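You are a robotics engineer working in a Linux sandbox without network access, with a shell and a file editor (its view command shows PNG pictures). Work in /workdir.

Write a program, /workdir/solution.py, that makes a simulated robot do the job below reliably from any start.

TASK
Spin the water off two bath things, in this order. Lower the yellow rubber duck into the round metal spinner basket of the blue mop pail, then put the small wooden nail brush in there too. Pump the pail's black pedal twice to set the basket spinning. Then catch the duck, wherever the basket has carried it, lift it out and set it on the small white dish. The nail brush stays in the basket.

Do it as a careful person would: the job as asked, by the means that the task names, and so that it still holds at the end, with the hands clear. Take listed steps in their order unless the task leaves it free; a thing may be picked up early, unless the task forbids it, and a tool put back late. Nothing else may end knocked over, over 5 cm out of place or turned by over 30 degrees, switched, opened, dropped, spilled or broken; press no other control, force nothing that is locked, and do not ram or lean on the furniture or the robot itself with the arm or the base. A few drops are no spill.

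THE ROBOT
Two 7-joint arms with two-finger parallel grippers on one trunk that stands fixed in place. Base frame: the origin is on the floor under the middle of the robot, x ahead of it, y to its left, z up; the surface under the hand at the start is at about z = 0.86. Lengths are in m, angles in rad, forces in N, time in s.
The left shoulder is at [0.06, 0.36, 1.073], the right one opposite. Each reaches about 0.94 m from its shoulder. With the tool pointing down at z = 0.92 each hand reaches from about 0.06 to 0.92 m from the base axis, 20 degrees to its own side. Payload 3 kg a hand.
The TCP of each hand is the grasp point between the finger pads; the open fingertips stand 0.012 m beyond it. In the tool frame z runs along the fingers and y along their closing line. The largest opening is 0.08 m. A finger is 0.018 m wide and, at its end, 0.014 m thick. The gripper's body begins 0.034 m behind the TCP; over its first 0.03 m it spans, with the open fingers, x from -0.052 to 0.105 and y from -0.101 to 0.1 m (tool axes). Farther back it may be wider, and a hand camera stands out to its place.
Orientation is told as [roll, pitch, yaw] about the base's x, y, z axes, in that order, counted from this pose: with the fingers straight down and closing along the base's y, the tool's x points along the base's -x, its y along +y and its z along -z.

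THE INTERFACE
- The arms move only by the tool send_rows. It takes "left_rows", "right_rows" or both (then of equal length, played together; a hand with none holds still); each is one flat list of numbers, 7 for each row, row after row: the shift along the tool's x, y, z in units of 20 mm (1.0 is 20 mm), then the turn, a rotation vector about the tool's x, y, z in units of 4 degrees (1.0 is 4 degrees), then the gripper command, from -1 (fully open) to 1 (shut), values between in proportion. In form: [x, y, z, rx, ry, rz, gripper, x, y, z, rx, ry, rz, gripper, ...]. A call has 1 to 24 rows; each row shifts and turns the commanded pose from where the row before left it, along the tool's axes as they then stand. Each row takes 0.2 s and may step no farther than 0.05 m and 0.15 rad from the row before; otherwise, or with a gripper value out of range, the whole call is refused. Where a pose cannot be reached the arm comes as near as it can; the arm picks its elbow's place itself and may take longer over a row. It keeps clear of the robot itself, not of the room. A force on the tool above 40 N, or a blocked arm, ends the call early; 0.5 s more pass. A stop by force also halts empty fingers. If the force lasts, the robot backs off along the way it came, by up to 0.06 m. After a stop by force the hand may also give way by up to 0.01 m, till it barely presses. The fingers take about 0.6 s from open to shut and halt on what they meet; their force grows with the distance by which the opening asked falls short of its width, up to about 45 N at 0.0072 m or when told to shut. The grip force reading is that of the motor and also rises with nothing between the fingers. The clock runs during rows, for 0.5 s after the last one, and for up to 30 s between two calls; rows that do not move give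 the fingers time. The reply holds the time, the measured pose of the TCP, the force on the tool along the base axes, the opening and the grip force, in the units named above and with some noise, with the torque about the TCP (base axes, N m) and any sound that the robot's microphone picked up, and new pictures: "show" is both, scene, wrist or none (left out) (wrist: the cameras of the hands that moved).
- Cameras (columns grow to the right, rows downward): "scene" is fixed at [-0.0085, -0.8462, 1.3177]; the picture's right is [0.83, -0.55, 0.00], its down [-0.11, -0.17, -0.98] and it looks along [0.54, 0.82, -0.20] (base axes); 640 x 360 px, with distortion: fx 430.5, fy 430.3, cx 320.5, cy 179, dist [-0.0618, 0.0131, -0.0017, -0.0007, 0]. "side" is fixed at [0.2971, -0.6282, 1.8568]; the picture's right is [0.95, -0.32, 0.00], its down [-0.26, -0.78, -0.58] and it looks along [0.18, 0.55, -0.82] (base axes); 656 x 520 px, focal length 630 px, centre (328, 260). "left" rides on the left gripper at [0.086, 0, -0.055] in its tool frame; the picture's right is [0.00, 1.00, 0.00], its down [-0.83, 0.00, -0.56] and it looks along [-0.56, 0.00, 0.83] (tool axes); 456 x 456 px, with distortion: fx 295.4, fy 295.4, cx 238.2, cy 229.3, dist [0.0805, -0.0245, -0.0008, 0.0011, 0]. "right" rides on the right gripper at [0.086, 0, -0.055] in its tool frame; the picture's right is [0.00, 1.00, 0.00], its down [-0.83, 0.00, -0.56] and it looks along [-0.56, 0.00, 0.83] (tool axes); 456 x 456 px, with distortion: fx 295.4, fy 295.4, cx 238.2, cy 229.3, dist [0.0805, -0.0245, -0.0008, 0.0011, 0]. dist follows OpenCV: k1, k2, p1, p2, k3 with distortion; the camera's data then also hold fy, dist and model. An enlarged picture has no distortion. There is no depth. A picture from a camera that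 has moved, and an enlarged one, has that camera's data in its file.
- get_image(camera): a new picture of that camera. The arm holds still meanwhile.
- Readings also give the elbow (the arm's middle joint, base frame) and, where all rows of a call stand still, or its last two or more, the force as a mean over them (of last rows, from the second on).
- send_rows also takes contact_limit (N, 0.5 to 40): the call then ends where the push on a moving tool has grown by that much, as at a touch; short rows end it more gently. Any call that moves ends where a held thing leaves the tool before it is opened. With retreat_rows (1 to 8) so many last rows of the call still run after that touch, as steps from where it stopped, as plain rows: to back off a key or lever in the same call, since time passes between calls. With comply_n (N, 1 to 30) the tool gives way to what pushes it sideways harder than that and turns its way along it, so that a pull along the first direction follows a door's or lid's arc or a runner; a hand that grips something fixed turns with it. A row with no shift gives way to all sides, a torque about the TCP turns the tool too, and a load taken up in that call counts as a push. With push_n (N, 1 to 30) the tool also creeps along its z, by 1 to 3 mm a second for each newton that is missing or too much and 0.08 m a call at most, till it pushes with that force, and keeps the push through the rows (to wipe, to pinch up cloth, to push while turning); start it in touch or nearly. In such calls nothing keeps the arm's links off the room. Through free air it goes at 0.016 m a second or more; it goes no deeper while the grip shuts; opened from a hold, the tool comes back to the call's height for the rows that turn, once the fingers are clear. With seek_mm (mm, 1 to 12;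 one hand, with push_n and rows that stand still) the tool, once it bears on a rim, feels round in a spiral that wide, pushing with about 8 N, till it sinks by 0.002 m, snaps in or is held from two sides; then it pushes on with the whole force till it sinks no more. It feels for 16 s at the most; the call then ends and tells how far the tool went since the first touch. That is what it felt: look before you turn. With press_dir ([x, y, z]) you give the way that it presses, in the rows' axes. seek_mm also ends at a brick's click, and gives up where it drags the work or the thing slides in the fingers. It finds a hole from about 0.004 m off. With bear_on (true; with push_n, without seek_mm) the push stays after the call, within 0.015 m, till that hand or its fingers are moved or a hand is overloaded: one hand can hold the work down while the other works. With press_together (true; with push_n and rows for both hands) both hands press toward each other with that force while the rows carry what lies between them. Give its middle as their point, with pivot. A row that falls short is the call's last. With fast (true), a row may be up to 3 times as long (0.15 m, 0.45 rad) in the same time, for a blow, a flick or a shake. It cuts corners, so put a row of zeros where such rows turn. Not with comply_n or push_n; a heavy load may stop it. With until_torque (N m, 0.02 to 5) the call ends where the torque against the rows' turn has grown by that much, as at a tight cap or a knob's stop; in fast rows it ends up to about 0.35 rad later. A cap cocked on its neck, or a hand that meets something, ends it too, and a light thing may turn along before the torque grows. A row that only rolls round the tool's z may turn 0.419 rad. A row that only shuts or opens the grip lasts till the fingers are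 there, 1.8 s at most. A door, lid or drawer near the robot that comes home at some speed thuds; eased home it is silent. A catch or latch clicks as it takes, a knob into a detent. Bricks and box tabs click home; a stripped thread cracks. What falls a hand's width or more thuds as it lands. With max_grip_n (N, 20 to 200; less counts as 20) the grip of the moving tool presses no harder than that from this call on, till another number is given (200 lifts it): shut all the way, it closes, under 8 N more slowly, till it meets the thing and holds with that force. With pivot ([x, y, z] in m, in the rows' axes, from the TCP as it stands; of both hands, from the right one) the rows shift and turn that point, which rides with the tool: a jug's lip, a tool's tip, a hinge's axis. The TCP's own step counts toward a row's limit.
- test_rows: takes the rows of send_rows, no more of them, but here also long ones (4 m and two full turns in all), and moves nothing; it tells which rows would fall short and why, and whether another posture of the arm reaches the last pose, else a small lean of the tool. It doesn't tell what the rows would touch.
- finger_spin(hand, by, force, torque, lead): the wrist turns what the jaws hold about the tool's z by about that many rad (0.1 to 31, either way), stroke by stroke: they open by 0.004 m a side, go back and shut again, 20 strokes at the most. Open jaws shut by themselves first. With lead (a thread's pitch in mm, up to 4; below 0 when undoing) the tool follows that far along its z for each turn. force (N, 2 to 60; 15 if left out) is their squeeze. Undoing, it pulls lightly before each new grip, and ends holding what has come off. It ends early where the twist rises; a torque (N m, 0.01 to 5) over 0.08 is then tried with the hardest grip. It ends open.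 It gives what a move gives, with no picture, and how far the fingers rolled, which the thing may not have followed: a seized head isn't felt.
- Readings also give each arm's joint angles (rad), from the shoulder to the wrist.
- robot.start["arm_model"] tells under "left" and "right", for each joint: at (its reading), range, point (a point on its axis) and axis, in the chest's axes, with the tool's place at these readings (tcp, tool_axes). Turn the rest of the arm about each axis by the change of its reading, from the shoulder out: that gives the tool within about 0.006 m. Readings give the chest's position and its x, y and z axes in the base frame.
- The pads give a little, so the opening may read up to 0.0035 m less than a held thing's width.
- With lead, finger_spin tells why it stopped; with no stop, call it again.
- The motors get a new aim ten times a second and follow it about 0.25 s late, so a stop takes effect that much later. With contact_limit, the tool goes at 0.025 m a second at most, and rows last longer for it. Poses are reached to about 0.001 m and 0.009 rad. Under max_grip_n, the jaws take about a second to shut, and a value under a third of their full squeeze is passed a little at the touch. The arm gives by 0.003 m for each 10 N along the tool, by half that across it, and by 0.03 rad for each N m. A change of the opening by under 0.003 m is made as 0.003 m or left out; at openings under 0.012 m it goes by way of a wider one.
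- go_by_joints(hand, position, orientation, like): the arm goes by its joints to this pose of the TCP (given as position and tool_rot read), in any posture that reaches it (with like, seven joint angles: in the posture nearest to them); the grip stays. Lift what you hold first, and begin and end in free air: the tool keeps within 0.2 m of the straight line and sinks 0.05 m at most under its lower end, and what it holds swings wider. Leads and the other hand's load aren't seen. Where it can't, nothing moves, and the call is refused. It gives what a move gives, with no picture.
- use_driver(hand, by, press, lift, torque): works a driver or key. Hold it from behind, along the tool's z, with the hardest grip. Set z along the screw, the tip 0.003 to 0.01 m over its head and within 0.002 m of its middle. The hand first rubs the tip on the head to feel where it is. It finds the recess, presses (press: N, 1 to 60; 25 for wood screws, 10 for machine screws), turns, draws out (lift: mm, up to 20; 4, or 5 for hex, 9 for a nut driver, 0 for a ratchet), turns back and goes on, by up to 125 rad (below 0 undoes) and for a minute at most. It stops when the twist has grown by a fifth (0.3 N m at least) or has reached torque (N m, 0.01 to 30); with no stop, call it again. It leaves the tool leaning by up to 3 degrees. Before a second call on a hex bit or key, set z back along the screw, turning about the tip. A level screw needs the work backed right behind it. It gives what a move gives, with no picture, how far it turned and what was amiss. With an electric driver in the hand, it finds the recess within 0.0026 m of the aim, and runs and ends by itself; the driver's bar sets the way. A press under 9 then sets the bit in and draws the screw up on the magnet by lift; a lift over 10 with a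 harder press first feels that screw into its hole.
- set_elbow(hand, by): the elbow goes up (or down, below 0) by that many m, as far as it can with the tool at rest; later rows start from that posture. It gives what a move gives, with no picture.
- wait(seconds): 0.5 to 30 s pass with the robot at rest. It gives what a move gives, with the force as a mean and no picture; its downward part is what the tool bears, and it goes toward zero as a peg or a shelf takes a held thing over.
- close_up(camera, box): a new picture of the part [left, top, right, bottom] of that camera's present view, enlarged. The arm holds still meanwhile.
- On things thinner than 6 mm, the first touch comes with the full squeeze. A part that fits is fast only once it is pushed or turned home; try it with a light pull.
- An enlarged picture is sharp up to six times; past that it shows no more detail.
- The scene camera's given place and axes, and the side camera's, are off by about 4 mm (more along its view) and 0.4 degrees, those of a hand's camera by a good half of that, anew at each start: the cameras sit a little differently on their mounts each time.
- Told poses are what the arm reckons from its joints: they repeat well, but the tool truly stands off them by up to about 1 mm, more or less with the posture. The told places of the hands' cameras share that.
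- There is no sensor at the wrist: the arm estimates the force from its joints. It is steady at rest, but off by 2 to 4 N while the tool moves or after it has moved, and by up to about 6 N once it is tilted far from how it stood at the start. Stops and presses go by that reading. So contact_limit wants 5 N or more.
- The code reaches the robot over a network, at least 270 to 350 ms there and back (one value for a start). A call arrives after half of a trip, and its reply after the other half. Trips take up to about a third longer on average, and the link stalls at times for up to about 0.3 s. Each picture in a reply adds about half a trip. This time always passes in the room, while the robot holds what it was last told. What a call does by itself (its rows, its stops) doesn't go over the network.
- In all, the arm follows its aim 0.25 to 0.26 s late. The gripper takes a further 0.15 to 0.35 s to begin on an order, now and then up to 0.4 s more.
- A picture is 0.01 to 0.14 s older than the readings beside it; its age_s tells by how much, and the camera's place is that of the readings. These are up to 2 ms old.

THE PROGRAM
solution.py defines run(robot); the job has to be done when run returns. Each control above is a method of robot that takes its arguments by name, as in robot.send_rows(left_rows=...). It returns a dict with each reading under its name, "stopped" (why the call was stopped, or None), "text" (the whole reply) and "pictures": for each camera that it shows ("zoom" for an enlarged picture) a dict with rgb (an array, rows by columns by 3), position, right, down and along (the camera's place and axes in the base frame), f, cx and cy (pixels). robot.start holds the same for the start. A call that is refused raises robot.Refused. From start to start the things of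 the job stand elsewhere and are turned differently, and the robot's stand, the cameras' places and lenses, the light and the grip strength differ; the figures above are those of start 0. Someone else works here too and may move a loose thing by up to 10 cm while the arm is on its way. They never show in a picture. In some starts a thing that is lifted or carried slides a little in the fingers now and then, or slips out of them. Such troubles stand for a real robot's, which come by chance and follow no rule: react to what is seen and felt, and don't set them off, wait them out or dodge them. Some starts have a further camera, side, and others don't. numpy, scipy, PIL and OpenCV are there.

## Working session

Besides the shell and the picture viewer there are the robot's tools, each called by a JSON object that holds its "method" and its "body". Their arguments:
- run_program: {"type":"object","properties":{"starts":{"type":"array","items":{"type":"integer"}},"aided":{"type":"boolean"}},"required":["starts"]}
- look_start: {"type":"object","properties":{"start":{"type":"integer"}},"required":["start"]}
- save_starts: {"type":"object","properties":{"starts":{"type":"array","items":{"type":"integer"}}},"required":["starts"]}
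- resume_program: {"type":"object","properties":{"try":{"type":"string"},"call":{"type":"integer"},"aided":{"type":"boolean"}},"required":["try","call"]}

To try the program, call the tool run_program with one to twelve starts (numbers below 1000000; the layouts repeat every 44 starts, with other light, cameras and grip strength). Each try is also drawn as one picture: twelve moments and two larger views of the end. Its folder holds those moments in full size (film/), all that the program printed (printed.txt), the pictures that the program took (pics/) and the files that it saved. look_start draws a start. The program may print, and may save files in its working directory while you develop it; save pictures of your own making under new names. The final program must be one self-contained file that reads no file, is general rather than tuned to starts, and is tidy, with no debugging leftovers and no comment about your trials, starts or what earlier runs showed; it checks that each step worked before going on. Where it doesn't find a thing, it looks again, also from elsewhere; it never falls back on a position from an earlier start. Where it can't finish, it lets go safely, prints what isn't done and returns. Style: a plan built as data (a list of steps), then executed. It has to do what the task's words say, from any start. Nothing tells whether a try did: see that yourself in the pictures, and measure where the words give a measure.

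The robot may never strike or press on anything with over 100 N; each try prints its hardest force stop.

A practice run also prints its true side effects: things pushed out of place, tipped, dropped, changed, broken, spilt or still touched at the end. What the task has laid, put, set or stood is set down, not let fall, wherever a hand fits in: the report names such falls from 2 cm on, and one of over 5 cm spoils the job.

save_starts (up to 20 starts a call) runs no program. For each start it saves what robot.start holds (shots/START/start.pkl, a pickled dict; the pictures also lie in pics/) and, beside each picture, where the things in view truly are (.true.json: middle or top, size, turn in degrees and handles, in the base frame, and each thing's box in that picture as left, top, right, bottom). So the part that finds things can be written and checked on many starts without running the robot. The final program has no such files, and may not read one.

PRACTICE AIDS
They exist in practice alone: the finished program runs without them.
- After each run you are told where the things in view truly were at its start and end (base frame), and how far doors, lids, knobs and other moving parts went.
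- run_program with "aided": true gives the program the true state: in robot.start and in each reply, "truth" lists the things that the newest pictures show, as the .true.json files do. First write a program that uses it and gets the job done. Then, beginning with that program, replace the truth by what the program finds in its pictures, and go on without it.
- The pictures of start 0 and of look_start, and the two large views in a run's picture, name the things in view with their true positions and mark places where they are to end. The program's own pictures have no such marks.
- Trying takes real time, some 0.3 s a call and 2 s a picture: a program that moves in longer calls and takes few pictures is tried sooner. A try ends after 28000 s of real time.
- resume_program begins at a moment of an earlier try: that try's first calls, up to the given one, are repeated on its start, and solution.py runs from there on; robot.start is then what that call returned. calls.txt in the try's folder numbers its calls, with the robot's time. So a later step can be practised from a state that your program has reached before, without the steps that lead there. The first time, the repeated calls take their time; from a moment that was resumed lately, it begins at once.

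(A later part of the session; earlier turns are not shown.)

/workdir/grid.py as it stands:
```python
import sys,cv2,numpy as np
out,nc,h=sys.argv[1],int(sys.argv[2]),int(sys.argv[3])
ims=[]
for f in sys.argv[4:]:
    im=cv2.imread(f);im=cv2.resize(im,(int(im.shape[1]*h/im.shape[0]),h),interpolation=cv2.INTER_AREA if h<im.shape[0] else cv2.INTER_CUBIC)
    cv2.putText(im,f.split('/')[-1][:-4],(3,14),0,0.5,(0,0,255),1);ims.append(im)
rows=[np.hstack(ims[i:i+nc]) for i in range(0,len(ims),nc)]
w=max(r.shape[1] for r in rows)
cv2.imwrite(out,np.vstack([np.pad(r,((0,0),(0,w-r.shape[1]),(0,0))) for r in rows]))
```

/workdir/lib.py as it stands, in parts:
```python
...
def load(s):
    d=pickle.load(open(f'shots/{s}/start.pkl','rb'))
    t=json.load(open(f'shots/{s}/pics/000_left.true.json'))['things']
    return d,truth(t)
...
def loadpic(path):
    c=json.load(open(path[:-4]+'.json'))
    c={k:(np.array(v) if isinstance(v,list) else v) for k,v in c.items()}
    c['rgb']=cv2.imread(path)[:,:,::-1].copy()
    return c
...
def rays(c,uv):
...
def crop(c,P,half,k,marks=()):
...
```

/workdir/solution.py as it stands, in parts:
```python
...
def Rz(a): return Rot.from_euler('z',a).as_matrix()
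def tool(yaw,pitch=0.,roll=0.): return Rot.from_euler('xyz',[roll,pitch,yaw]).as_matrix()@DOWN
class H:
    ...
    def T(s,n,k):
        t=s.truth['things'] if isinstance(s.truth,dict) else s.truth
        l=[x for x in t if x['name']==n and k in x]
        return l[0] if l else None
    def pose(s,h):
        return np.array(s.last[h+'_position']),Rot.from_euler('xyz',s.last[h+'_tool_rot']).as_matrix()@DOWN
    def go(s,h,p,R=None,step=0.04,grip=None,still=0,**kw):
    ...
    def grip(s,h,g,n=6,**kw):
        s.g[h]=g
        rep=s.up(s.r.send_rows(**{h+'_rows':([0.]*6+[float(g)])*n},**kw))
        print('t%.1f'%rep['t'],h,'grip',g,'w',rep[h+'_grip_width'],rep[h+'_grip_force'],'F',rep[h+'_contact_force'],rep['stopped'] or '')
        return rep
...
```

View /workdir/view/a.png

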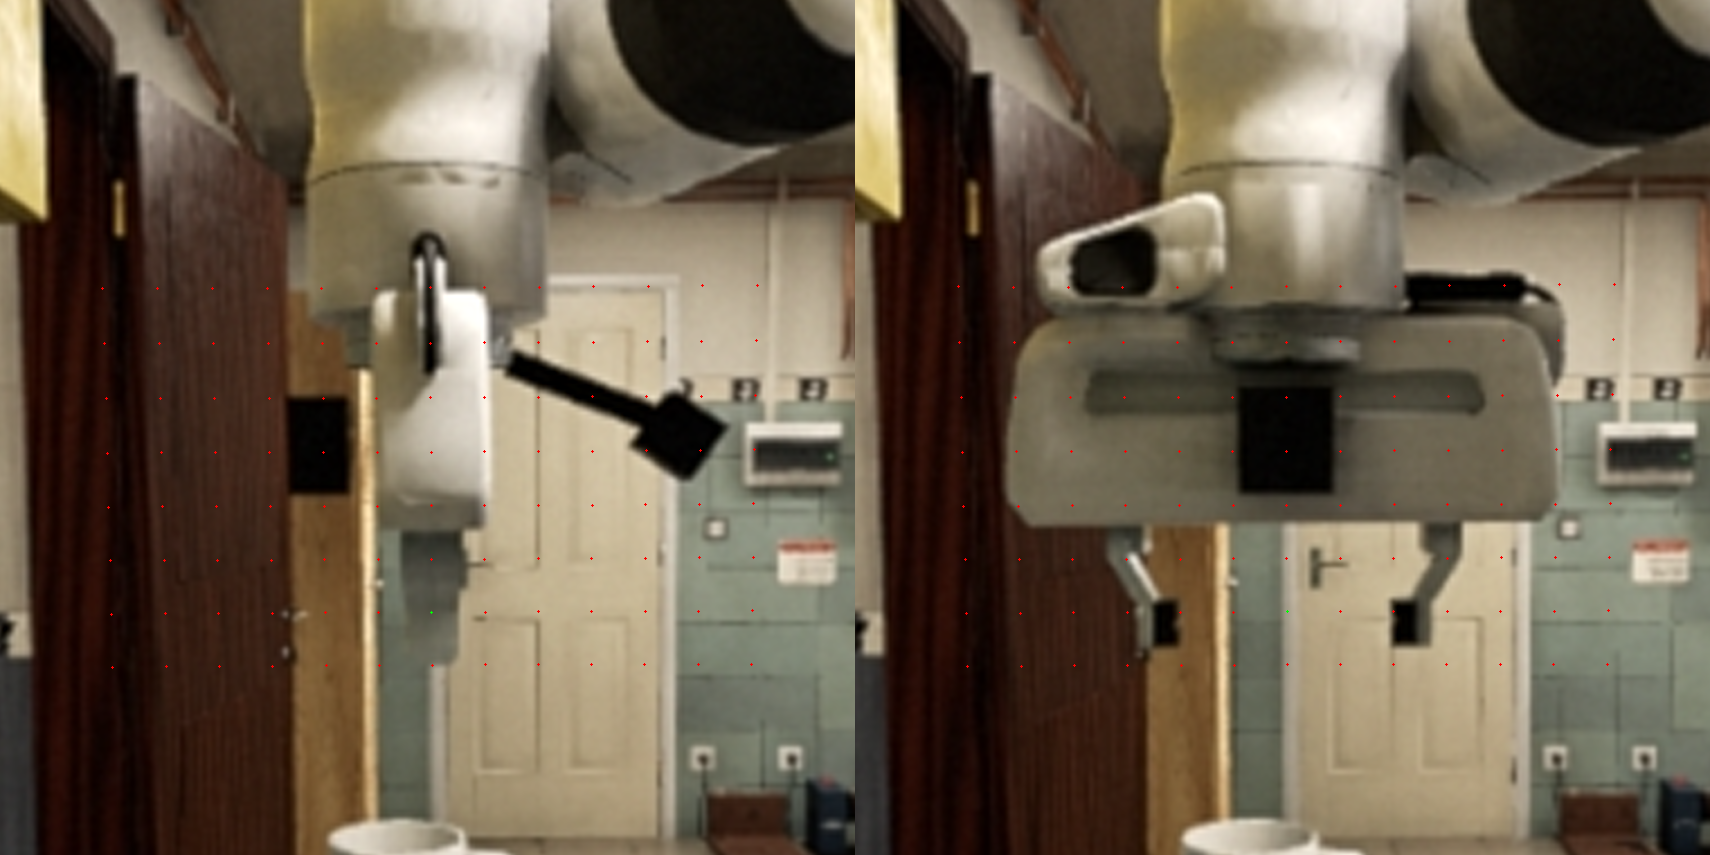

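```bash
cd /workdir; cat > t4.py <<'E'
from lib import *
import glob,itertools,time
from scipy.spatial.transform import Rotation as Rot
from scipy.optimize import least_squares
fs=sorted(glob.glob('runs/004_start1/pics/*_left.png'))
cams=[loadpic(f) for f in fs]
sift=cv2.SIFT_create(1500)
def axes(c):
    A=np.stack([c['right'],c['down'],c['along']],1);U,_,V=np.linalg.svd(A);return U@V
t0=time.time()
for c in cams:
    k,d=sift.detectAndCompute(cv2.cvtColor(c['rgb'],cv2.COLOR_RGB2GRAY),None)
    c['uv']=np.array([p.pt for p in k])-0.25;c['des']=d;c['A']=axes(c)
print(time.time()-t0)
def run(off):
    pairs=[]
    for a,b in itertools.combinations(cams,2):
        m=cv2.BFMatcher().knnMatch(a['des'],b['des'],k=2)
        m=np.array([(x.queryIdx,x.trainIdx) for x,y in m if x.distance<0.75*y.distance])
        if len(m)<5:continue
        ra=rays(a,a['uv'][m[:,0]]+off);rb=rays(b,b['uv'][m[:,1]]+off)
        pa=a['position']+ra*((0.86-a['position'][2])/ra[:,2:]);pb=b['position']+rb*((0.86-b['position'][2])/rb[:,2:])
        ok=(np.linalg.norm(pa-pb,axis=1)<0.012)&(ra[:,2]<-0.3)&(rb[:,2]<-0.3)
        if ok.sum()>5:pairs.append((a,b,ra[ok]@a['A'],rb[ok]@b['A']))
    print([len(p[2]) for p in pairs])
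    def res(x):
        D=Rot.from_rotvec(x[3:6]).as_matrix();out=[]
        for a,b,ra,rb in pairs:
            P=[]
            for c,r in((a,ra),(b,rb)):
                o=c['position']+c['A']@x[:3];d=r@(c['A']@D).T
                P.append(o+d*((x[6]-o[2])/d[:,2:]))
            out.append((P[0]-P[1])[:,:2].ravel())
        return np.concatenate(out)*1e3
    x0=np.r_[np.zeros(6),0.86]
    r=least_squares(res,x0,loss='cauchy',f_scale=0.5,x_scale=1e-3)
    print(off,np.median(abs(res(x0))),np.median(abs(r.fun)),(r.x[:3]*1e3).round(2),np.degrees(r.x[3:6]).round(3),r.x[6].round(4))
    return r.x
run(0.0);x=run(0.5);np.save('cal1.npy',x)
E
python3 t4.py
```

```text
0.697791576385498
[236, 191, 14, 50, 34, 23, 106, 237, 54, 114, 115, 36, 212, 84, 6, 56, 23, 105, 9, 39, 62, 6, 56, 67]
0.0 1.7536818564079169 0.25611000969943953 [ 0.62  5.4  -0.87] [-0.117 -0.095 -0.108] 0.8597
[236, 191, 14, 50, 43, 9, 23, 106, 236, 54, 123, 330, 6, 36, 212, 84, 6, 8, 56, 23, 35, 105, 10, 39, 62, 6, 76, 67]
0.5 1.890434201919089 0.2633189029309646 [ 0.42  5.12 -0.84] [-0.068 -0.127 -0.137] 0.8597
```

```bash
cd /workdir; cat > t5.py <<'E'
from lib import *
from scipy.spatial.transform import Rotation as Rot
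from scipy.optimize import least_squares
cams,masks=pickle.load(open('duckviews.pkl','rb'));x=np.load('cal1.npy')
for c in cams:
    A=np.stack([c['right'],c['down'],c['along']],1);U,_,V=np.linalg.svd(A);A=U@V
    c['position']=c['position']+A@x[:3];A=A@Rot.from_rotvec(x[3:6]).as_matrix();c['right'],c['down'],c['along']=A.T
R=Rot.from_euler('z',32,degrees=True).as_matrix();T=np.array([0.441,0.127,0.86])
O=[];D=[];OB=[];DB=[]
for c,m in zip(cams,masks):
    cs,_=cv2.findContours(m,cv2.RETR_EXTERNAL,cv2.CHAIN_APPROX_NONE);p=cs[0][::3,0]+0.5
    D.append(rays(c,p)@R);O.append(np.tile((c['position']-T)@R*1e3,(len(p),1)))
O=np.vstack(O);D=np.vstack(D)
def sd(parts,O,D):
    out=[]
    for cx,cy,cz,a,b,c,pitch in parts:
        Q=Rot.from_euler('y',pitch,degrees=True).as_matrix();s=np.array([a,b,c])
        o=(O-[cx,cy,cz])@Q/s;d=D@Q/s;d/=np.linalg.norm(d,axis=1,keepdims=True)
        q=o-d*(o*d).sum(1,keepdims=True);n=np.linalg.norm(q,axis=1)
        out.append((n-1)/np.linalg.norm(q/n[:,None]/s,axis=1))
    return np.array(out)
def parts(v):
    v=v.reshape(-1,7);L=[]
    for p in v:
        L.append(p)
        if p[1]!=0:L.append(p*[1,-1,1,1,1,1,1])
    return L
v0=np.array([[17,0,54,21,21,21,0],[-2,0,20,35,31,20,0],[-25,0,30,18,22,12,30],[-4,30,25,17,4,9,0],[37,0,48,7,12,4,0],[-2,0,12,30,27,12,0]],float)
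free=np.ones_like(v0,bool);free[:,1]=v0[:,1]!=0;free[0,6]=False
def mk(x):
    v=v0.copy();v[free]=x[3:];return v
def res(x):
    v=mk(x);Q=Rot.from_euler('z',x[2],degrees=True).as_matrix()
    return np.r_[sd(parts(v),(O-[x[0],x[1],0])@Q,D@Q).min(0),0.15*(x[3:]-v0[free])*np.where(np.tile(np.arange(7)==6,(len(v0),1)),0.2,1)[free],2*x[0]]
r=least_squares(res,np.r_[0,0,0,v0[free]],loss='soft_l1',f_scale=0.5)
print(r.x[:3].round(2));print(mk(r.x).round(1).tolist());print(np.percentile(abs(r.fun[:len(O)]),[50,90,99]))
ims=[]
Q=Rot.from_euler('z',r.x[2],degrees=True).as_matrix()
for c in cams:
    u=np.stack(np.meshgrid(np.arange(456),np.arange(456)),-1).reshape(-1,2)+0.5
    s=sd(parts(mk(r.x)),((c['position']-T)@R*1e3-[r.x[0],r.x[1],0])[None]@Q,rays(c,u)@R@Q).reshape(-1,456,456)
    im=c['rgb'][:,:,::-1].copy();im[(abs(s)<0.12).any(0)]=(255,0,0);ims.append(im[40:400,50:410])
cv2.imwrite('view/a.png',np.vstack([np.hstack(ims[:3]),np.hstack(ims[3:])]))
E
python3 t5.py
```

```text
[ 0.06  0.34 -0.62]
[[16.2, 0.0, 53.4, 21.7, 21.6, 21.7, 0.0], [-4.6, 0.0, 19.9, 35.4, 35.0, 22.8, 3.3], [-22.8, 0.0, 20.2, 23.7, 30.0, 16.4, 39.2], [-1.0, 31.9, 25.0, 15.3, 4.6, 10.4, 4.6], [36.9, 0.0, 50.8, 6.7, 14.3, 4.5, -0.9], [-2.0, 0.0, 12.1, 29.9, 27.1, 11.9, 0.0]]
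[0.30604602 0.90860717 2.1770521 ]
```

View /workdir/view/a.png

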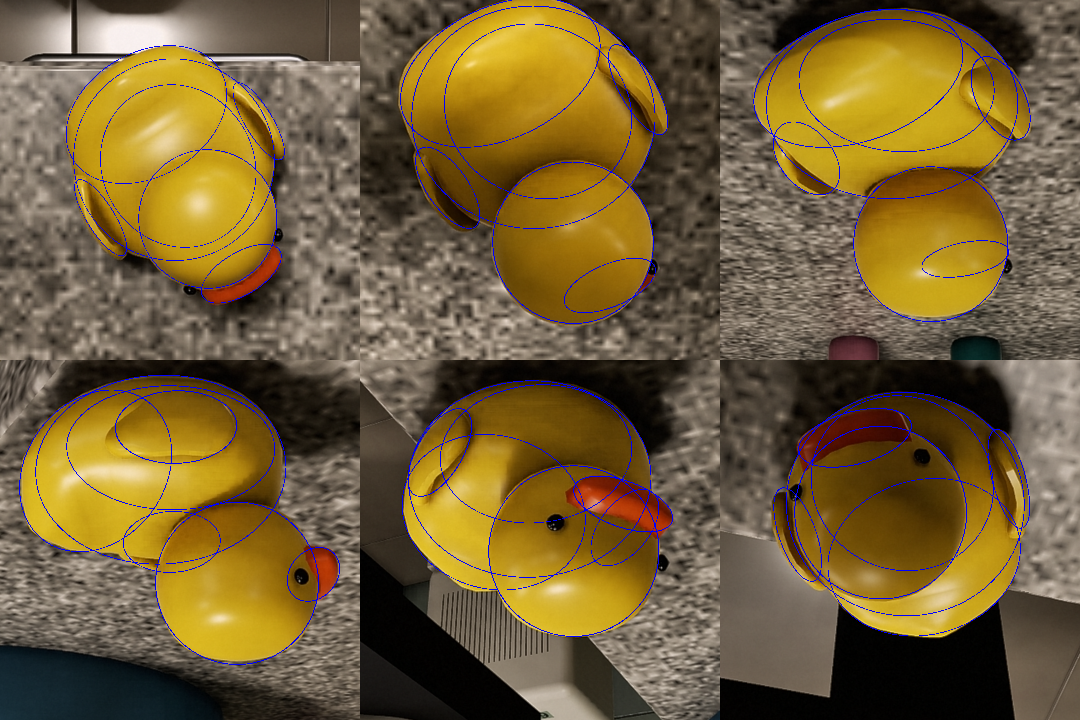

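```bash
cd /workdir; cat > t6.py <<'E'
from lib import *
from scipy.spatial.transform import Rotation as Rot
ims=[]
for s,cam,h in [(6,'scene',55),(29,'scene',65),(23,'right',70),(36,'scene',70),(18,'side',90),(0,'right',80)]:
    d,t=load(s);c=d['pictures'][cam];p=t['pedal'];pv=np.array(p['pivot']);ax=np.array(p['axis']);out=np.cross(ax,[0,0,1]);up=np.array([0,0,1.])
    a=np.radians(12);e=out*np.cos(a)+up*np.sin(a);n=up*np.cos(a)-out*np.sin(a)
    P=[pv+e*u+ax*v+n*0.007 for u in np.arange(0.01,0.111,0.01) for v in(-0.035,0.035)]
    ims.append(crop(c,p['centre'],h,250/h,[(np.array(P),(0,0,255)),(np.array([pv,p['handles'][0]]),(0,255,0))]))
ims=[cv2.resize(i,(500,500)) for i in ims]
cv2.imwrite('view/a.png',np.vstack([np.hstack(ims[:3]),np.hstack(ims[3:])]))
E
python3 t6.py
cat base.txt > solution.py; cat >> solution.py <<'E'
def st(h):
    for n,k in(('rubber duck','yaw'),('nail brush','yaw'),('mop spinner basket','now'),('mop pail pedal','now')):
        t=h.T(n,k)
        if t:print('   ',n,t['centre'],t[k],t.get('tilt',''),t.get('foot_top_z',''),end=';')
    print()
def run(robot):
    h=H(robot)
    D=h.T('rubber duck','yaw');B=h.T('nail brush','yaw');C=np.array(h.T('mop spinner basket','top')['top']);P=h.T('mop pail pedal','pivot')
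    Z=np.array([0,0,1.])
    h.go('right',[0.42,-0.5,1.3],tool(0))
    yaw=np.radians(D['yaw'])
    head=np.array(D['centre'])+Rz(yaw)@[0.0162,0,0];head[2]=0.86+0.0534
    h.go('left',head+Z*0.1,tool(yaw),show='wrist')
    h.go('left',head+Z*0.005,step=0.02,show='wrist')
    h.grip('left',1,8,max_grip_n=20,show='wrist');st(h)
    h.go('left',head+Z*0.3,show='wrist');st(h)
    tgt=C+[0.02,0.0,0.0534+0.005]
    # duck faces -x, tail to the wall
    tgt=C+[-0.026,0.0,0.0534+0.005]
    h.go('left',tgt+Z*0.18,tool(0),show='wrist');st(h)
    h.go('left',tgt+[0.026+0.058,0,0.1]);tgt=C+[0.058,0,0.0584]
    h.go('left',tgt+Z*0.02,step=0.02,contact_limit=8)
    h.go('left',tgt,step=0.005,contact_limit=6,show='wrist');st(h)
    h.grip('left',-0.6,6,show='wrist');st(h)
    h.go('left',tgt+Z*0.18,show='wrist');st(h)
    yaw=np.radians(B['yaw'])
    g=np.array(B['centre'])+Rz(yaw)@[0.025,0,0];g[2]=0.86+0.034
    h.go('left',g+Z*0.32,tool(yaw))
    R=tool(yaw,0.3)
    h.go('left',g-R[:,2]*0.08,R,show='wrist')
    h.go('left',g,R,step=0.02,show='wrist')
    h.grip('left',1,8,max_grip_n=25,show='wrist');st(h)
    h.go('left',g+Z*0.03,step=0.01)
    h.go('left',g+Z*0.32,tool(yaw),show='wrist');st(h)
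E
```

```text
(no output)
```

{"method": "run_program", "body": {"starts": [1], "aided": true}}

```text
start 1: the program ran to its end; ended at 45 s after 17 calls; force stops 0; side effects: nail brush is still touched; picture: runs/005_start1/film.png
truly, at the start (base frame, m): rubber duck middle [0.441, 0.127, 0.898], turned 32.0 degrees; mop spinner basket top [0.53, -0.2, 0.978], turned 1.0 degrees; nail brush middle [0.568, 0.301, 0.877], turned 14.0 degrees; mop pail pedal middle [0.53, -0.417, 0.956], turned to -0.0 degrees (shut 0.0, open 42.0); tablet dish middle [0.604, 0.419, 0.867], turned -178.0 degrees; mop spinner basket middle [0.53, -0.2, 1.001], turned to 1.3 degrees (shut 0.0, open 360.0); spin mop pail middle [0.53, -0.21, 0.98], turned 0.0 degrees; toothbrush button middle [0.708, 0.17, 0.945], slid to -0.0 (shut 0.0, open 0.004); toothbrush button middle [0.708, 0.1, 0.945], slid to -0.0 (shut 0.0, open 0.004)
truly, at the end (base frame, m): rubber duck middle [0.453, 0.029, 0.898], turned 16.0 degrees; mop spinner basket top [0.53, -0.2, 0.978], turned 1.0 degrees; nail brush middle [0.573, 0.301, 1.191], turned 15.0 degrees; mop pail pedal middle [0.53, -0.417, 0.956], turned to -0.0 degrees (shut 0.0, open 42.0); tablet dish middle [0.604, 0.419, 0.867], turned -178.0 degrees; toothbrush button middle [0.708, 0.17, 0.945], slid to -0.0 (shut 0.0, open 0.004); electric toothbrush middle [0.725, 0.17, 0.966], turned -90.0 degrees; toothbrush button middle [0.708, 0.1, 0.945], slid to -0.0 (shut 0.0, open 0.004); retainer cup middle [0.72, 0.28, 0.888], turned -90.0 degrees; steriliser start button middle [0.816, 0.275, 0.923], slid to -0.0 (shut 0.0, open 0.004); electric toothbrush middle [0.725, 0.1, 0.966], turned -90.0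 degrees; teething ring middle [0.71, 0.4, 0.868], turned -90.0 degrees; dental retainer middle [0.721, 0.5, 0.866], turned -90.0 degrees; steriliser lid middle [0.891, 0.37, 0.926], turned to -0.0 degrees (shut 0.0, open 100.0); uv steriliser middle [0.875, 0.37, 0.89], turned -90.0 degrees; cleaning tablet middle [0.48, 0.54, 0.863], turned -90.0 degrees
truly, parts that move: mop pail pedal turns from 0 (shut) to 42 (open) degrees: -0 at the start, -0 to -0 on the way, -0 at the end; mop spinner basket turns from 0 (shut) to 360 (open) degrees: 1.3 at the start, 1.3 to 1.3 on the way, 1.3 at the end; toothbrush button slides from 0 (shut) to 4 (open) mm: -0 at the start, -0 to -0 on the way, -0 at the end; nail polish drawer slides from 0 (shut) to 370 (open) mm: 0 at the start, 0 to 0 on the way, 0 at the end; brush washer switch slides from 0 (shut) to 14 (open) mm: 0 at the start, 0 to 0 on the way, 0 at the end; brush washer disc turns from 0 (shut) to 360 (open) degrees: -0 at the start, -0 to -0 on the way, -0 at the end; steriliser start button slides from 0 (shut) to 4 (open) mm: -0 at the start, -0 to -0 on the way, -0 at the end; steriliser lid turns from 0 (shut) to 100 (open) degrees: -0 at the start, -0 to -0 on the way, -0 at the end
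.898] 16.0 0 [0.86, 0.935];    nail brush [0.568, 0.301, 0.877] 14.0 0 [0.86, 0.894];    mop spinner basket [0.53, -0.2, 1.001] 1.3  ;    mop pail pedal [0.53, -0.417, 0.956] -0.0  ;
t15.7 left to [ 0.504  -0.2     1.2164] err [ 0.  -0.5  0.4] rot 0.31 F [-1.2, 0.5, -0.3] w 0.0 16.8 
    rubber duck [0.453, 0.029, 0.898] 16.0 0 [0.86, 0.935];    nail brush [0.568, 0.301, 0.877] 14.0 0 [0.86, 0.894];    mop spinner basket [0.53, -0.2, 1.001] 1.3  ;    mop pail pedal [0.53, -0.417, 0.956] -0.0  ;
t17.1 left to [ 0.588  -0.2     1.1364] err [-57.1   0.5  51.3] rot 0.24 F [0.1, -0.2, -1.1] w 0.0 16.7 
t23.7 left to [ 0.588  -0.2     1.0564] err [0.3 0.9 1.1] rot 0.17 F [-0.7, 0.2, -0.1] w 0.0 17.4 
t25.5 left to [ 0.588  -0.2     1.0364] err [ 0.4  0.2 -0.3] rot 0.0 F [-1.2, -0.4, -0.3] w 0.0 18.0 
    rubber duck [0.453, 0.029, 0.898] 16.0 0 [0.86, 0.935];    nail brush [0.568, 0.301, 0.877] 14.0 0 [0.86, 0.894];    mop spinner basket [0.53, -0.2, 1.001] 1.3  ;    mop pail pedal [0.53, -0.417, 0.956] -0.0  ;
t28.2 left grip -0.6 w 0.0638 0.0 F [-1.1, -0.5, -0.2] 
    rubber duck [0.453, 0.029, 0.898] 16.0 0 [0.86, 0.935];    nail brush [0.568, 0.301, 0.877] 14.0 0 [0.86, 0.894];    mop spinner basket [0.53, -0.2, 1.001] 1.3  ;    mop pail pedal [0.53, -0.417, 0.956] -0.0  ;
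t29.7 left to [ 0.588  -0.2     1.2164] err [  -0.7    0.  -117.2] rot 0.0 F [0.1, -0.7, -0.7] w 0.0638 0.0 
    rubber duck [0.453, 0.029, 0.898] 16.0 0 [0.86, 0.935];    nail brush [0.568, 0.301, 0.877] 14.0 0 [0.86, 0.894];    mop spinner basket [0.53, -0.2, 1.001] 1.3  ;    mop pail pedal [0.53, -0.417, 0.956] -0.0  ;
t33.8 left to [0.5923 0.307  1.214 ] err [0.5 0.7 0.2] rot 0.26 F [-1.2, -0.9, -1.1] w 0.0638 0.0 
t36.0 left to [0.6152 0.3128 0.9704] err [0.4 0.3 0.4] rot 0.12 F [-0.8, -0.7, 1.3] w 0.0638 0.1 
t37.9 left to [0.5923 0.307  0.894 ] err [-0.2  0.9  0. ] rot 0.02 F [-0.9, 0.7, 1.1] w 0.0638 0.0 
t40.9 left grip 1 w 0.0353 22.2 F [-0.6, 0.5, 1.1] 
    rubber duck [0.453, 0.029, 0.898] 16.0 0 [0.86, 0.935];    nail brush [0.568, 0.301, 0.877] 15.0 0 [0.86, 0.894];    mop pail pedal [0.53, -0.417, 0.956] -0.0  ;
t42.7 left to [0.5923 0.307  0.924 ] err [ 0.2  0.2 -0.2] rot 0.0 F [-0.7, -0.3, -1.1] w 0.0353 22.5 
t45.1 left to [0.5923 0.307  1.214 ] err [-0.6 -1.2 -0.5] rot 0.41 F [-0.7, 0.7, -1.9] w 0.0353 22.1 
    rubber duck [0.453, 0.029, 0.898] 16.0 0 [0.86, 0.935];    nail brush [0.574, 0.301, 1.19] 15.0 17 [1.16, 1.22];    mop pail pedal [0.53, -0.417, 0.956] -0.0  ;
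```

View /workdir/view/a.png

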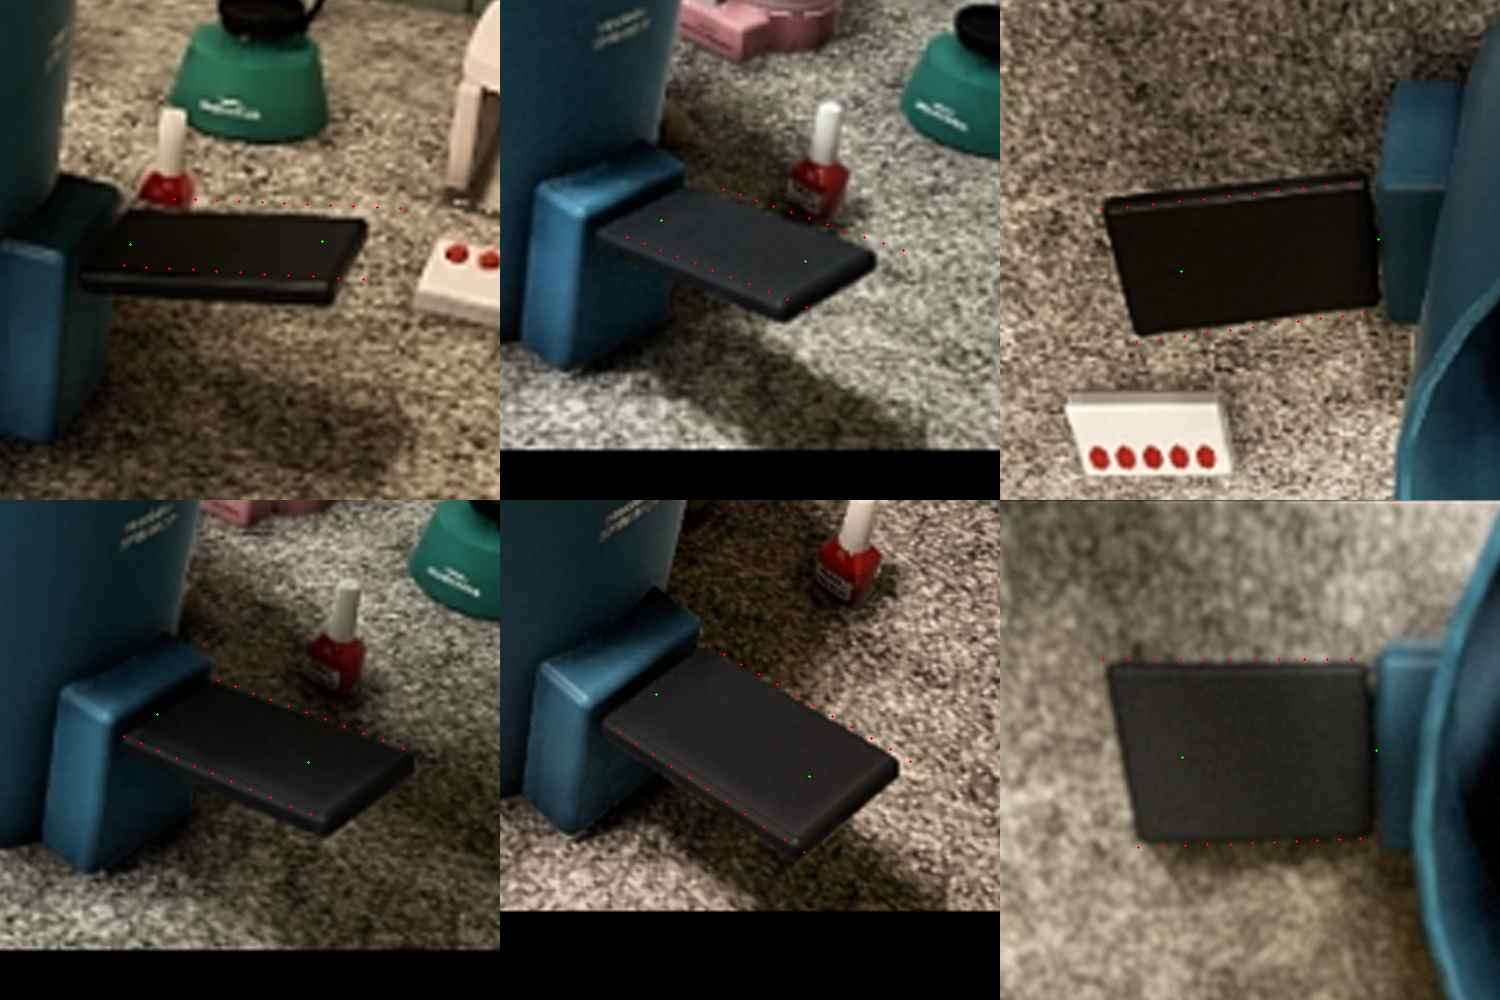

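```bash
cd /workdir; cut -c1-170 runs/005_start1/printed.txt | head -12; cut -c1-400 runs/005_start1/calls.txt; python3 grid.py view/a.png 5 300 $(ls runs/005_start1/pics/*left.png | head -10)
```

```text
t2.5 right to [ 0.42 -0.5   1.3 ] err [ 0.1 -0.2 -0.1] rot 0.28 F [0.5, 1.7, 0.0] w 0.08 0.1 
t5.0 left to [0.4547 0.1356 1.0134] err [-0.2 -0.6  0.3] rot 0.16 F [-2.0, 0.2, -1.1] w 0.08 0.0 
t6.9 left to [0.4547 0.1356 0.9184] err [-0.  -0.3 -0.6] rot 0.11 F [-1.7, 0.7, 0.1] w 0.08 0.0 
t10.1 left grip 1 w 0.0 17.9 F [-1.9, 0.9, 0.1] 
    rubber duck [0.453, 0.029, 0.898] 16.0 0 [0.86, 0.935];    nail brush [0.568, 0.301, 0.877] 14.0 0 [0.86, 0.894];    mop spinner basket [0.53, -0.2, 1.001] 1.3  ;    
t12.8 left to [0.4547 0.1356 1.2134] err [-0.6  1.3  0.2] rot 0.0 F [-1.4, -0.3, -1.2] w 0.0 17.3 
    rubber duck [0.453, 0.029, 0.898] 16.0 0 [0.86, 0.935];    nail brush [0.568, 0.301, 0.877] 14.0 0 [0.86, 0.894];    mop spinner basket [0.53, -0.2, 1.001] 1.3  ;    
t15.7 left to [ 0.504  -0.2     1.2164] err [ 0.  -0.5  0.4] rot 0.31 F [-1.2, 0.5, -0.3] w 0.0 16.8 
    rubber duck [0.453, 0.029, 0.898] 16.0 0 [0.86, 0.935];    nail brush [0.568, 0.301, 0.877] 14.0 0 [0.86, 0.894];    mop spinner basket [0.53, -0.2, 1.001] 1.3  ;    
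t17.1 left to [ 0.588  -0.2     1.1364] err [-57.1   0.5  51.3] rot 0.24 F [0.1, -0.2, -1.1] w 0.0 16.7 
t23.7 left to [ 0.588  -0.2     1.0564] err [0.3 0.9 1.1] rot 0.17 F [-0.7, 0.2, -0.1] w 0.0 17.4 
t25.5 left to [ 0.588  -0.2     1.0364] err [ 0.4  0.2 -0.3] rot 0.0 F [-1.2, -0.4, -0.3] w 0.0 18.0 
1 2.5 s send_rows
2 5.0 s send_rows
3 6.9 s send_rows
4 10.1 s send_rows
5 12.8 s send_rows
6 15.7 s send_rows
7 17.1 s send_rows
8 23.7 s send_rows
9 25.5 s send_rows
10 28.2 s send_rows
11 29.7 s send_rows
12 33.8 s send_rows
13 36.0 s send_rows
14 37.9 s send_rows
15 40.9 s send_rows
16 42.7 s send_rows
17 45.1 s send_rows
```

View /workdir/view/a.png

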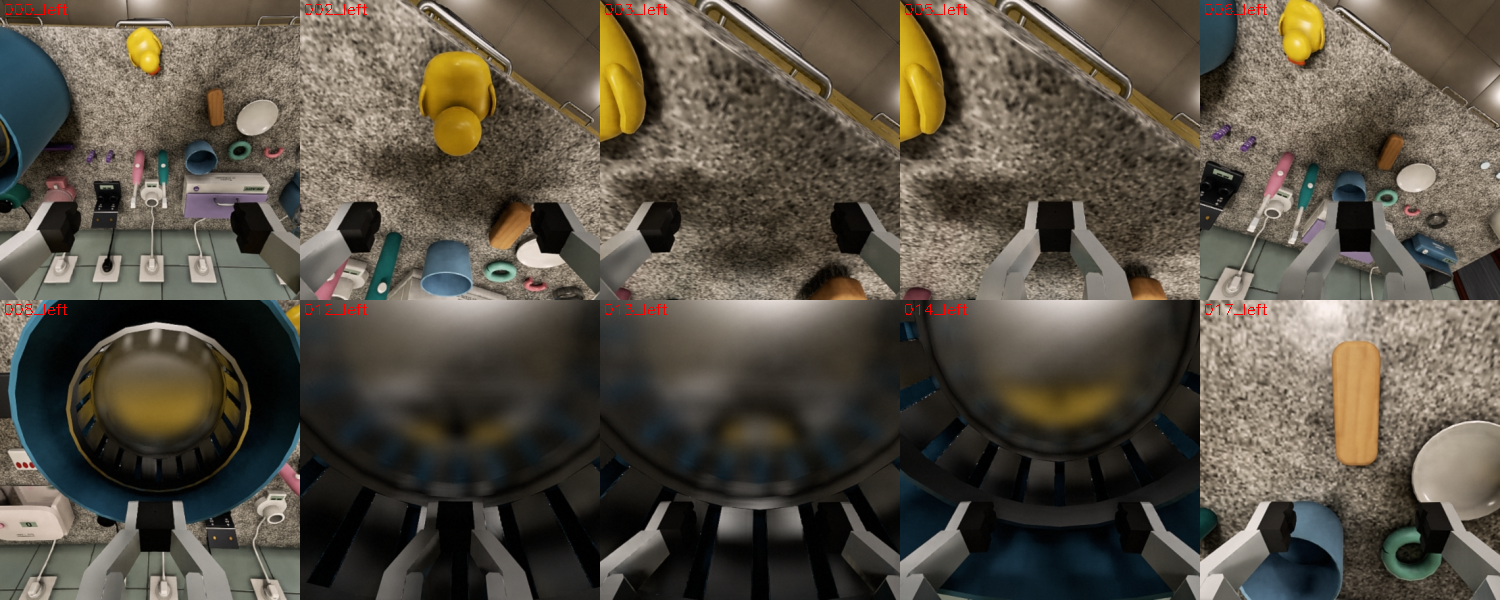

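```bash
cd /workdir; python3 - <<'E'
s=open('base.txt').read()
s=s.replace("""        s.last=rep
""","""        s.last=rep
        for l in rep['text'].split('\\n'):
            if not l.startswith(('t:','left_','right_','chest','left joints allow','right joints allow')):print('  NOTE',l)
""")
s+='''
def st(h):
    for n,k in(('rubber duck','yaw'),('nail brush','yaw'),('mop spinner basket','now'),('mop pail pedal','now')):
        t=h.T(n,k)
        if t:print('  ',n.split()[-1],t['centre'] if k=='yaw' else '',t[k],t.get('tilt',''),t.get('foot_top_z',''),end=';')
    print()
Z=np.array([0,0,1.])
'''
open('base.txt','w').write(s)
E
cat base.txt > solution.py; cat >> solution.py <<'E'
def run(robot):
    h=H(robot);a='right'
    C=np.array(h.T('mop spinner basket','top')['top'])
    h.go('left',[0.35,0.45,1.3],tool(0))
    for k in range(3):
        D=h.T('rubber duck','yaw');yaw=np.radians(D['yaw'])
        head=np.array(D['centre'])+Rz(yaw)@[0.0162,0,0];head[2]=0.86+0.0534
        h.go(a,head+Z*0.3,tool(yaw))
        h.go(a,head+Z*0.005,step=0.03,show='wrist')
        if h.T('rubber duck','yaw')['centre']==D['centre']:break
        h.go(a,head+Z*0.3)
    h.grip(a,1,8,max_grip_n=20,show='wrist');st(h)
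    h.go(a,head+Z*0.3,show='wrist');st(h)
    tgt=C+[0.05,0,0.0584]
    h.go(a,tgt+Z*0.15,tool(0),show='wrist');st(h)
    h.go(a,tgt+Z*0.02,step=0.02)
    h.go(a,tgt,step=0.005,contact_limit=6,show='wrist');st(h)
    h.grip(a,-0.6,6,show='wrist');st(h)
    h.go(a,tgt+Z*0.18,show='wrist');st(h)
    for k in range(3):
        B=h.T('nail brush','yaw');yaw=np.radians(B['yaw'])%np.pi
        g=np.array(B['centre'])+Rz(yaw)@[0.025,0,0];g[2]=0.86+0.034
        R=tool(yaw,0.3)
        h.go(a,g+Z*0.32,tool(yaw))
        h.go(a,g-R[:,2]*0.08,R)
        h.go(a,g,R,step=0.02,show='wrist')
        if h.T('nail brush','yaw')['centre']==B['centre']:break
        h.go(a,g+Z*0.1)
    h.grip(a,1,8,max_grip_n=25,show='wrist');st(h)
    h.go(a,g+Z*0.03,step=0.01)
    h.go(a,g+Z*0.32,tool(yaw),show='wrist');st(h)
    tgt=C+[-0.026,0.02,0.058]
    h.go(a,tgt+Z*0.15,tool(np.pi/2),show='wrist');st(h)
    h.go(a,tgt+Z*0.02,step=0.02)
    h.go(a,tgt-Z*0.02,step=0.004,contact_limit=5,show='wrist');st(h)
    p,_=h.pose(a)
    h.go(a,p+Z*0.002)
    h.grip(a,-0.15,6,show='wrist');st(h)
    h.go(a,tgt+Z*0.18,show='both');st(h)
E
```

```text
(no output)
```

{"method": "run_program", "body": {"starts": [0], "aided": true}}

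```text
start 0: the program ran to its end; ended at 58 s after 22 calls; force stops 1, the hardest at 86 N; side effects: none; picture: runs/006_start0/film.png
truly, at the start (base frame, m): rubber duck middle [0.445, 0.009, 0.898], turned 42.0 degrees; mop spinner basket top [0.53, -0.2, 0.978], turned 1.0 degrees; nail brush middle [0.465, 0.137, 0.877], turned -25.0 degrees; mop pail pedal middle [0.53, -0.417, 0.956], turned to -0.0 degrees (shut 0.0, open 42.0); tablet dish middle [0.58, 0.383, 0.867], turned -99.0 degrees; mop spinner basket middle [0.53, -0.2, 1.001], turned to 1.3 degrees (shut 0.0, open 360.0)
truly, at the end (base frame, m): rubber duck middle [0.486, 0.045, 0.898], turned 29.0 degrees; mop spinner basket top [0.544, -0.231, 0.978], turned 22.0 degrees; nail brush middle [0.576, -0.22, 0.995], turned -118.0 degrees; mop pail pedal middle [0.532, -0.448, 0.956], turned to -0.0 degrees (shut 0.0, open 42.0); tablet dish middle [0.58, 0.383, 0.867], turned -99.0 degrees; mop spinner basket middle [0.544, -0.231, 1.001], turned to 25.1 degrees (shut 0.0, open 360.0); spin mop pail middle [0.544, -0.241, 0.98], turned -3.0 degrees; powder brush middle [0.7, -0.179, 0.875], turned -90.0 degrees; rechargeable battery middle [0.72, -0.045, 0.884], turned -90.0 degrees; gel polish middle [0.72, -0.34, 0.895], turned -90.0 degrees; rechargeable battery middle [0.72, 0.01, 0.884], turned -90.0 degrees; toothbrush button middle [0.708, 0.1, 0.945], slid to -0.0 (shut 0.0, open 0.004)
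truly, parts that move: mop pail pedal turns from 0 (shut) to 42 (open) degrees: -0 at the start, -0 to -0 on the way, -0 at the end; mop spinner basket turns from 0 (shut) to 360 (open) degrees: 1.3 at the start, 1.3 to 1.3 on the way, 1.3 at the end; toothbrush button slides from 0 (shut) to 4 (open) mm: -0 at the start, -0 to -0 on the way, -0 at the end; nail polish drawer slides from 0 (shut) to 370 (open) mm: 0 at the start, 0 to 0 on the way, 0 at the end; mop spinner basket turns from 0 (shut) to 360 (open) degrees: 32.8 at the start, 32.8 to 32.8 on the way, 32.8 at the end; brush washer switch slides from 0 (shut) to 14 (open) mm: 0 at the start, 0 to 0 on the way, 0 at the end; brush washer disc turns from 0 (shut) to 360 (open) degrees: -0 at the start, -0 to -0 on the way, -0 at the end; mop spinner basket turns from 0 (shut) to 360 (open) degrees: 32.9 at the start, 32.9 to 32.9 on the way, 32.9 at the end
grip 1 w 0.0355 21.9 F [0.5, -0.2, 1.1] 
   duck [0.486, 0.045, 0.898] 29.0 0 [0.86, 0.935];   brush [0.465, 0.138, 0.877] -25.0 0 [0.86, 0.894];   pedal  -0.0  ;
t42.5 right to [0.4422 0.1472 0.924 ] err [-0.2 -0.2 -0.2] rot 0.11 F [0.8, 1.3, -0.3] w 0.0355 22.0 
t45.0 right to [0.4422 0.1472 1.214 ] err [ 0.1 -0.8  0.2] rot 0.15 F [-0.7, 0.7, 0.8] w 0.0355 22.0 
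   duck [0.486, 0.045, 0.898] 29.0 0 [0.86, 0.935];   brush [0.458, 0.139, 1.189] -24.0 21 [1.156, 1.222];   pedal  -0.0  ;
t47.9 right to [ 0.504 -0.18   1.186] err [-0.1 -0.1  0. ] rot 0.01 F [0.7, 1.6, 1.4] w 0.0355 21.6 
   duck [0.486, 0.045, 0.898] 29.0 0 [0.86, 0.935];   brush [0.504, -0.196, 1.16] -90.0 23 [1.125, 1.194];   basket  21.7  ;   pedal  -0.0  ;
  NOTE stops so far: 1, the hardest at 86 N
  NOTE stopped in row 7 (right hand): the force on the tool passed its limit at 86 N (the readings are from after the stop); the commanded pose is now the measured one
t50.6 right to [ 0.504 -0.18   1.056] err [ 1.5 -0.7  7.7] rot 1.71 F [-1.4, -0.8, -4.3] w 0.0359 24.3 stopped in row 7 (right hand): the force on the tool passed its limit at 86 N (the readings are from after the stop); the commanded pose is now the measured one
  NOTE stops so far: 1, the hardest at 86 N
  NOTE stopped in row 5 (right hand): the force on the tool changed by as much as was asked; the commanded pose now lies on the row's line, as far along as the tool got
t52.5 right to [ 0.504 -0.18   1.016] err [ 5.6 -3.2 49.3] rot 1.57 F [1.5, 0.6, 2.6] w 0.0359 24.3 stopped in row 5 (right hand): the force on the tool changed by as much as was asked; the commanded pose now lies on the row's line, as far along as the tool got
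   duck [0.486, 0.045, 0.898] 29.0 0 [0.86, 0.935];   brush [0.51, -0.193, 1.041] -90.0 59 [0.991, 1.09];   basket  26.3  ;   pedal  -0.0  ;
  NOTE stops so far: 1, the hardest at 86 N
t53.8 right to [ 0.5096 -0.1832  1.0673] err [ 0.1 -0.2 -0.1] rot 0.0 F [1.4, 0.7, 0.9] w 0.0359 24.0 
  NOTE stops so far: 1, the hardest at 86 N
t56.1 right grip -0.15 w 0.0459 0.1 F [1.3, 0.7, 1.5] 
   duck [0.486, 0.045, 0.898] 29.0 0 [0.86, 0.935];   brush [0.576, -0.22, 0.995] -118.0 180 [0.978, 1.012];   basket  25.1  ;   pedal  -0.0  ;
  NOTE stops so far: 1, the hardest at 86 N
t58.0 right to [ 0.504 -0.18   1.216] err [0.5 0.3 0.9] rot 0.0 F [0.3, 0.4, 1.1] w 0.0459 0.1 
   duck [0.486, 0.045, 0.898] 29.0 0 [0.86, 0.935];   brush [0.576, -0.22, 0.995] -118.0 180 [0.978, 1.012];   basket  25.1  ;   pedal  -0.0  ;
```

```bash
cd /workdir; cut -c1-200 runs/006_start0/printed.txt | head -32; python3 grid.py view/a.png 6 280 $(ls runs/006_start0/pics/*right.png | head -18)
```

```text
t2.8 left to [0.35 0.45 1.3 ] err [-0.2 -0.3 -0.4] rot 0.24 F [0.1, -0.1, -2.0] w 0.0799 0.1 
t5.6 right to [0.457  0.0198 1.2134] err [-1.2  1.3 -0.4] rot 0.2 F [1.6, 0.7, -1.0] w 0.0799 0.0 
t8.6 right to [0.457  0.0198 0.9184] err [ 1.4  0.8 -0.6] rot 0.28 F [0.8, -0.4, 0.6] w 0.0799 0.1 
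t13.9 right grip 1 w 0.0422 17.3 F [0.7, -0.4, 0.8] 
   duck [0.445, 0.009, 0.898] 41.0 0 [0.86, 0.935];   brush [0.465, 0.137, 0.877] -25.0 0 [0.86, 0.894];   basket  1.3  ;   pedal  -0.0  ;
  NOTE stopped in row 4 (right hand): the held thing left the tool; the commanded pose is now the measured one
t15.8 right to [0.457  0.0198 1.2134] err [  -0.     0.9 -162.8] rot 0.16 F [1.4, 2.7, -1.0] w 0.034 0.2 stopped in row 4 (right hand): the held thing left the tool; the commanded pose is now the meas
   duck [0.493, 0.046, 0.903] 51.0 17 [0.851, 0.954];   brush [0.465, 0.137, 0.877] -24.0 0 [0.86, 0.894];   basket  1.3  ;   pedal  -0.0  ;
t18.6 right to [ 0.58   -0.2     1.1864] err [-0.4 -0.7  0.7] rot 0.16 F [1.7, 0.4, 0.7] w 0.0 21.8 
   duck [0.486, 0.045, 0.898] 29.0 0 [0.86, 0.935];   brush [0.465, 0.137, 0.877] -24.0 0 [0.86, 0.894];   basket  32.8  ;   pedal  -0.0  ;
t21.1 right to [ 0.58   -0.2     1.0564] err [1.8 1.7 6.7] rot 1.7 F [0.9, 1.4, 14.1] w 0.0 22.3 
  NOTE stopped in row 3 (right hand): the force on the tool changed by as much as was asked; the commanded pose now lies on the row's line, as far along as the tool got
t22.6 right to [ 0.58   -0.2     1.0364] err [ 2.1  2.  25.3] rot 1.26 F [1.0, 1.8, 1.1] w 0.0 22.1 stopped in row 3 (right hand): the force on the tool changed by as much as was asked; the commanded 
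   duck [0.486, 0.045, 0.898] 29.0 0 [0.86, 0.935];   brush [0.465, 0.137, 0.877] -24.0 0 [0.86, 0.894];   basket  32.9  ;   pedal  -0.0  ;
t25.5 right grip -0.6 w 0.0636 0.0 F [-3.5, -5.3, 1.4] 
   duck [0.486, 0.045, 0.898] 29.0 0 [0.86, 0.935];   brush [0.465, 0.137, 0.877] -24.0 0 [0.86, 0.894];   basket  34.1  ;   pedal  -0.0  ;
t27.4 right to [ 0.58   -0.2     1.2164] err [0.4 2.6 0.2] rot 0.16 F [-0.1, 1.0, 0.6] w 0.0644 0.1 
   duck [0.486, 0.045, 0.898] 29.0 0 [0.86, 0.935];   brush [0.465, 0.137, 0.877] -24.0 0 [0.86, 0.894];   basket  21.7  ;   pedal  -0.0  ;
t32.5 right to [0.4422 0.1472 1.214 ] err [-0.1 -0.2 -0.6] rot 0.47 F [0.0, 1.6, 0.3] w 0.0644 0.1 
t34.8 right to [0.4206 0.1568 0.9704] err [ 0.2  0.1 -0. ] rot 0.4 F [2.2, -0.1, 3.5] w 0.0644 0.1 
t36.5 right to [0.4422 0.1472 0.894 ] err [-0.3  1.   0. ] rot 0.13 F [0.4, -0.7, 0.9] w 0.0644 0.0 
t40.7 right grip 1 w 0.0355 21.9 F [0.5, -0.2, 1.1] 
   duck [0.486, 0.045, 0.898] 29.0 0 [0.86, 0.935];   brush [0.465, 0.138, 0.877] -25.0 0 [0.86, 0.894];   pedal  -0.0  ;
t42.5 right to [0.4422 0.1472 0.924 ] err [-0.2 -0.2 -0.2] rot 0.11 F [0.8, 1.3, -0.3] w 0.0355 22.0 
t45.0 right to [0.4422 0.1472 1.214 ] err [ 0.1 -0.8  0.2] rot 0.15 F [-0.7, 0.7, 0.8] w 0.0355 22.0 
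   duck [0.486, 0.045, 0.898] 29.0 0 [0.86, 0.935];   brush [0.458, 0.139, 1.189] -24.0 21 [1.156, 1.222];   pedal  -0.0  ;
t47.9 right to [ 0.504 -0.18   1.186] err [-0.1 -0.1  0. ] rot 0.01 F [0.7, 1.6, 1.4] w 0.0355 21.6 
   duck [0.486, 0.045, 0.898] 29.0 0 [0.86, 0.935];   brush [0.504, -0.196, 1.16] -90.0 23 [1.125, 1.194];   basket  21.7  ;   pedal  -0.0  ;
  NOTE stops so far: 1, the hardest at 86 N
  NOTE stopped in row 7 (right hand): the force on the tool passed its limit at 86 N (the readings are from after the stop); the commanded pose is now the measured one
t50.6 right to [ 0.504 -0.18   1.056] err [ 1.5 -0.7  7.7] rot 1.71 F [-1.4, -0.8, -4.3] w 0.0359 24.3 stopped in row 7 (right hand): the force on the tool passed its limit at 86 N (the readings are f
  NOTE stops so far: 1, the hardest at 86 N
```

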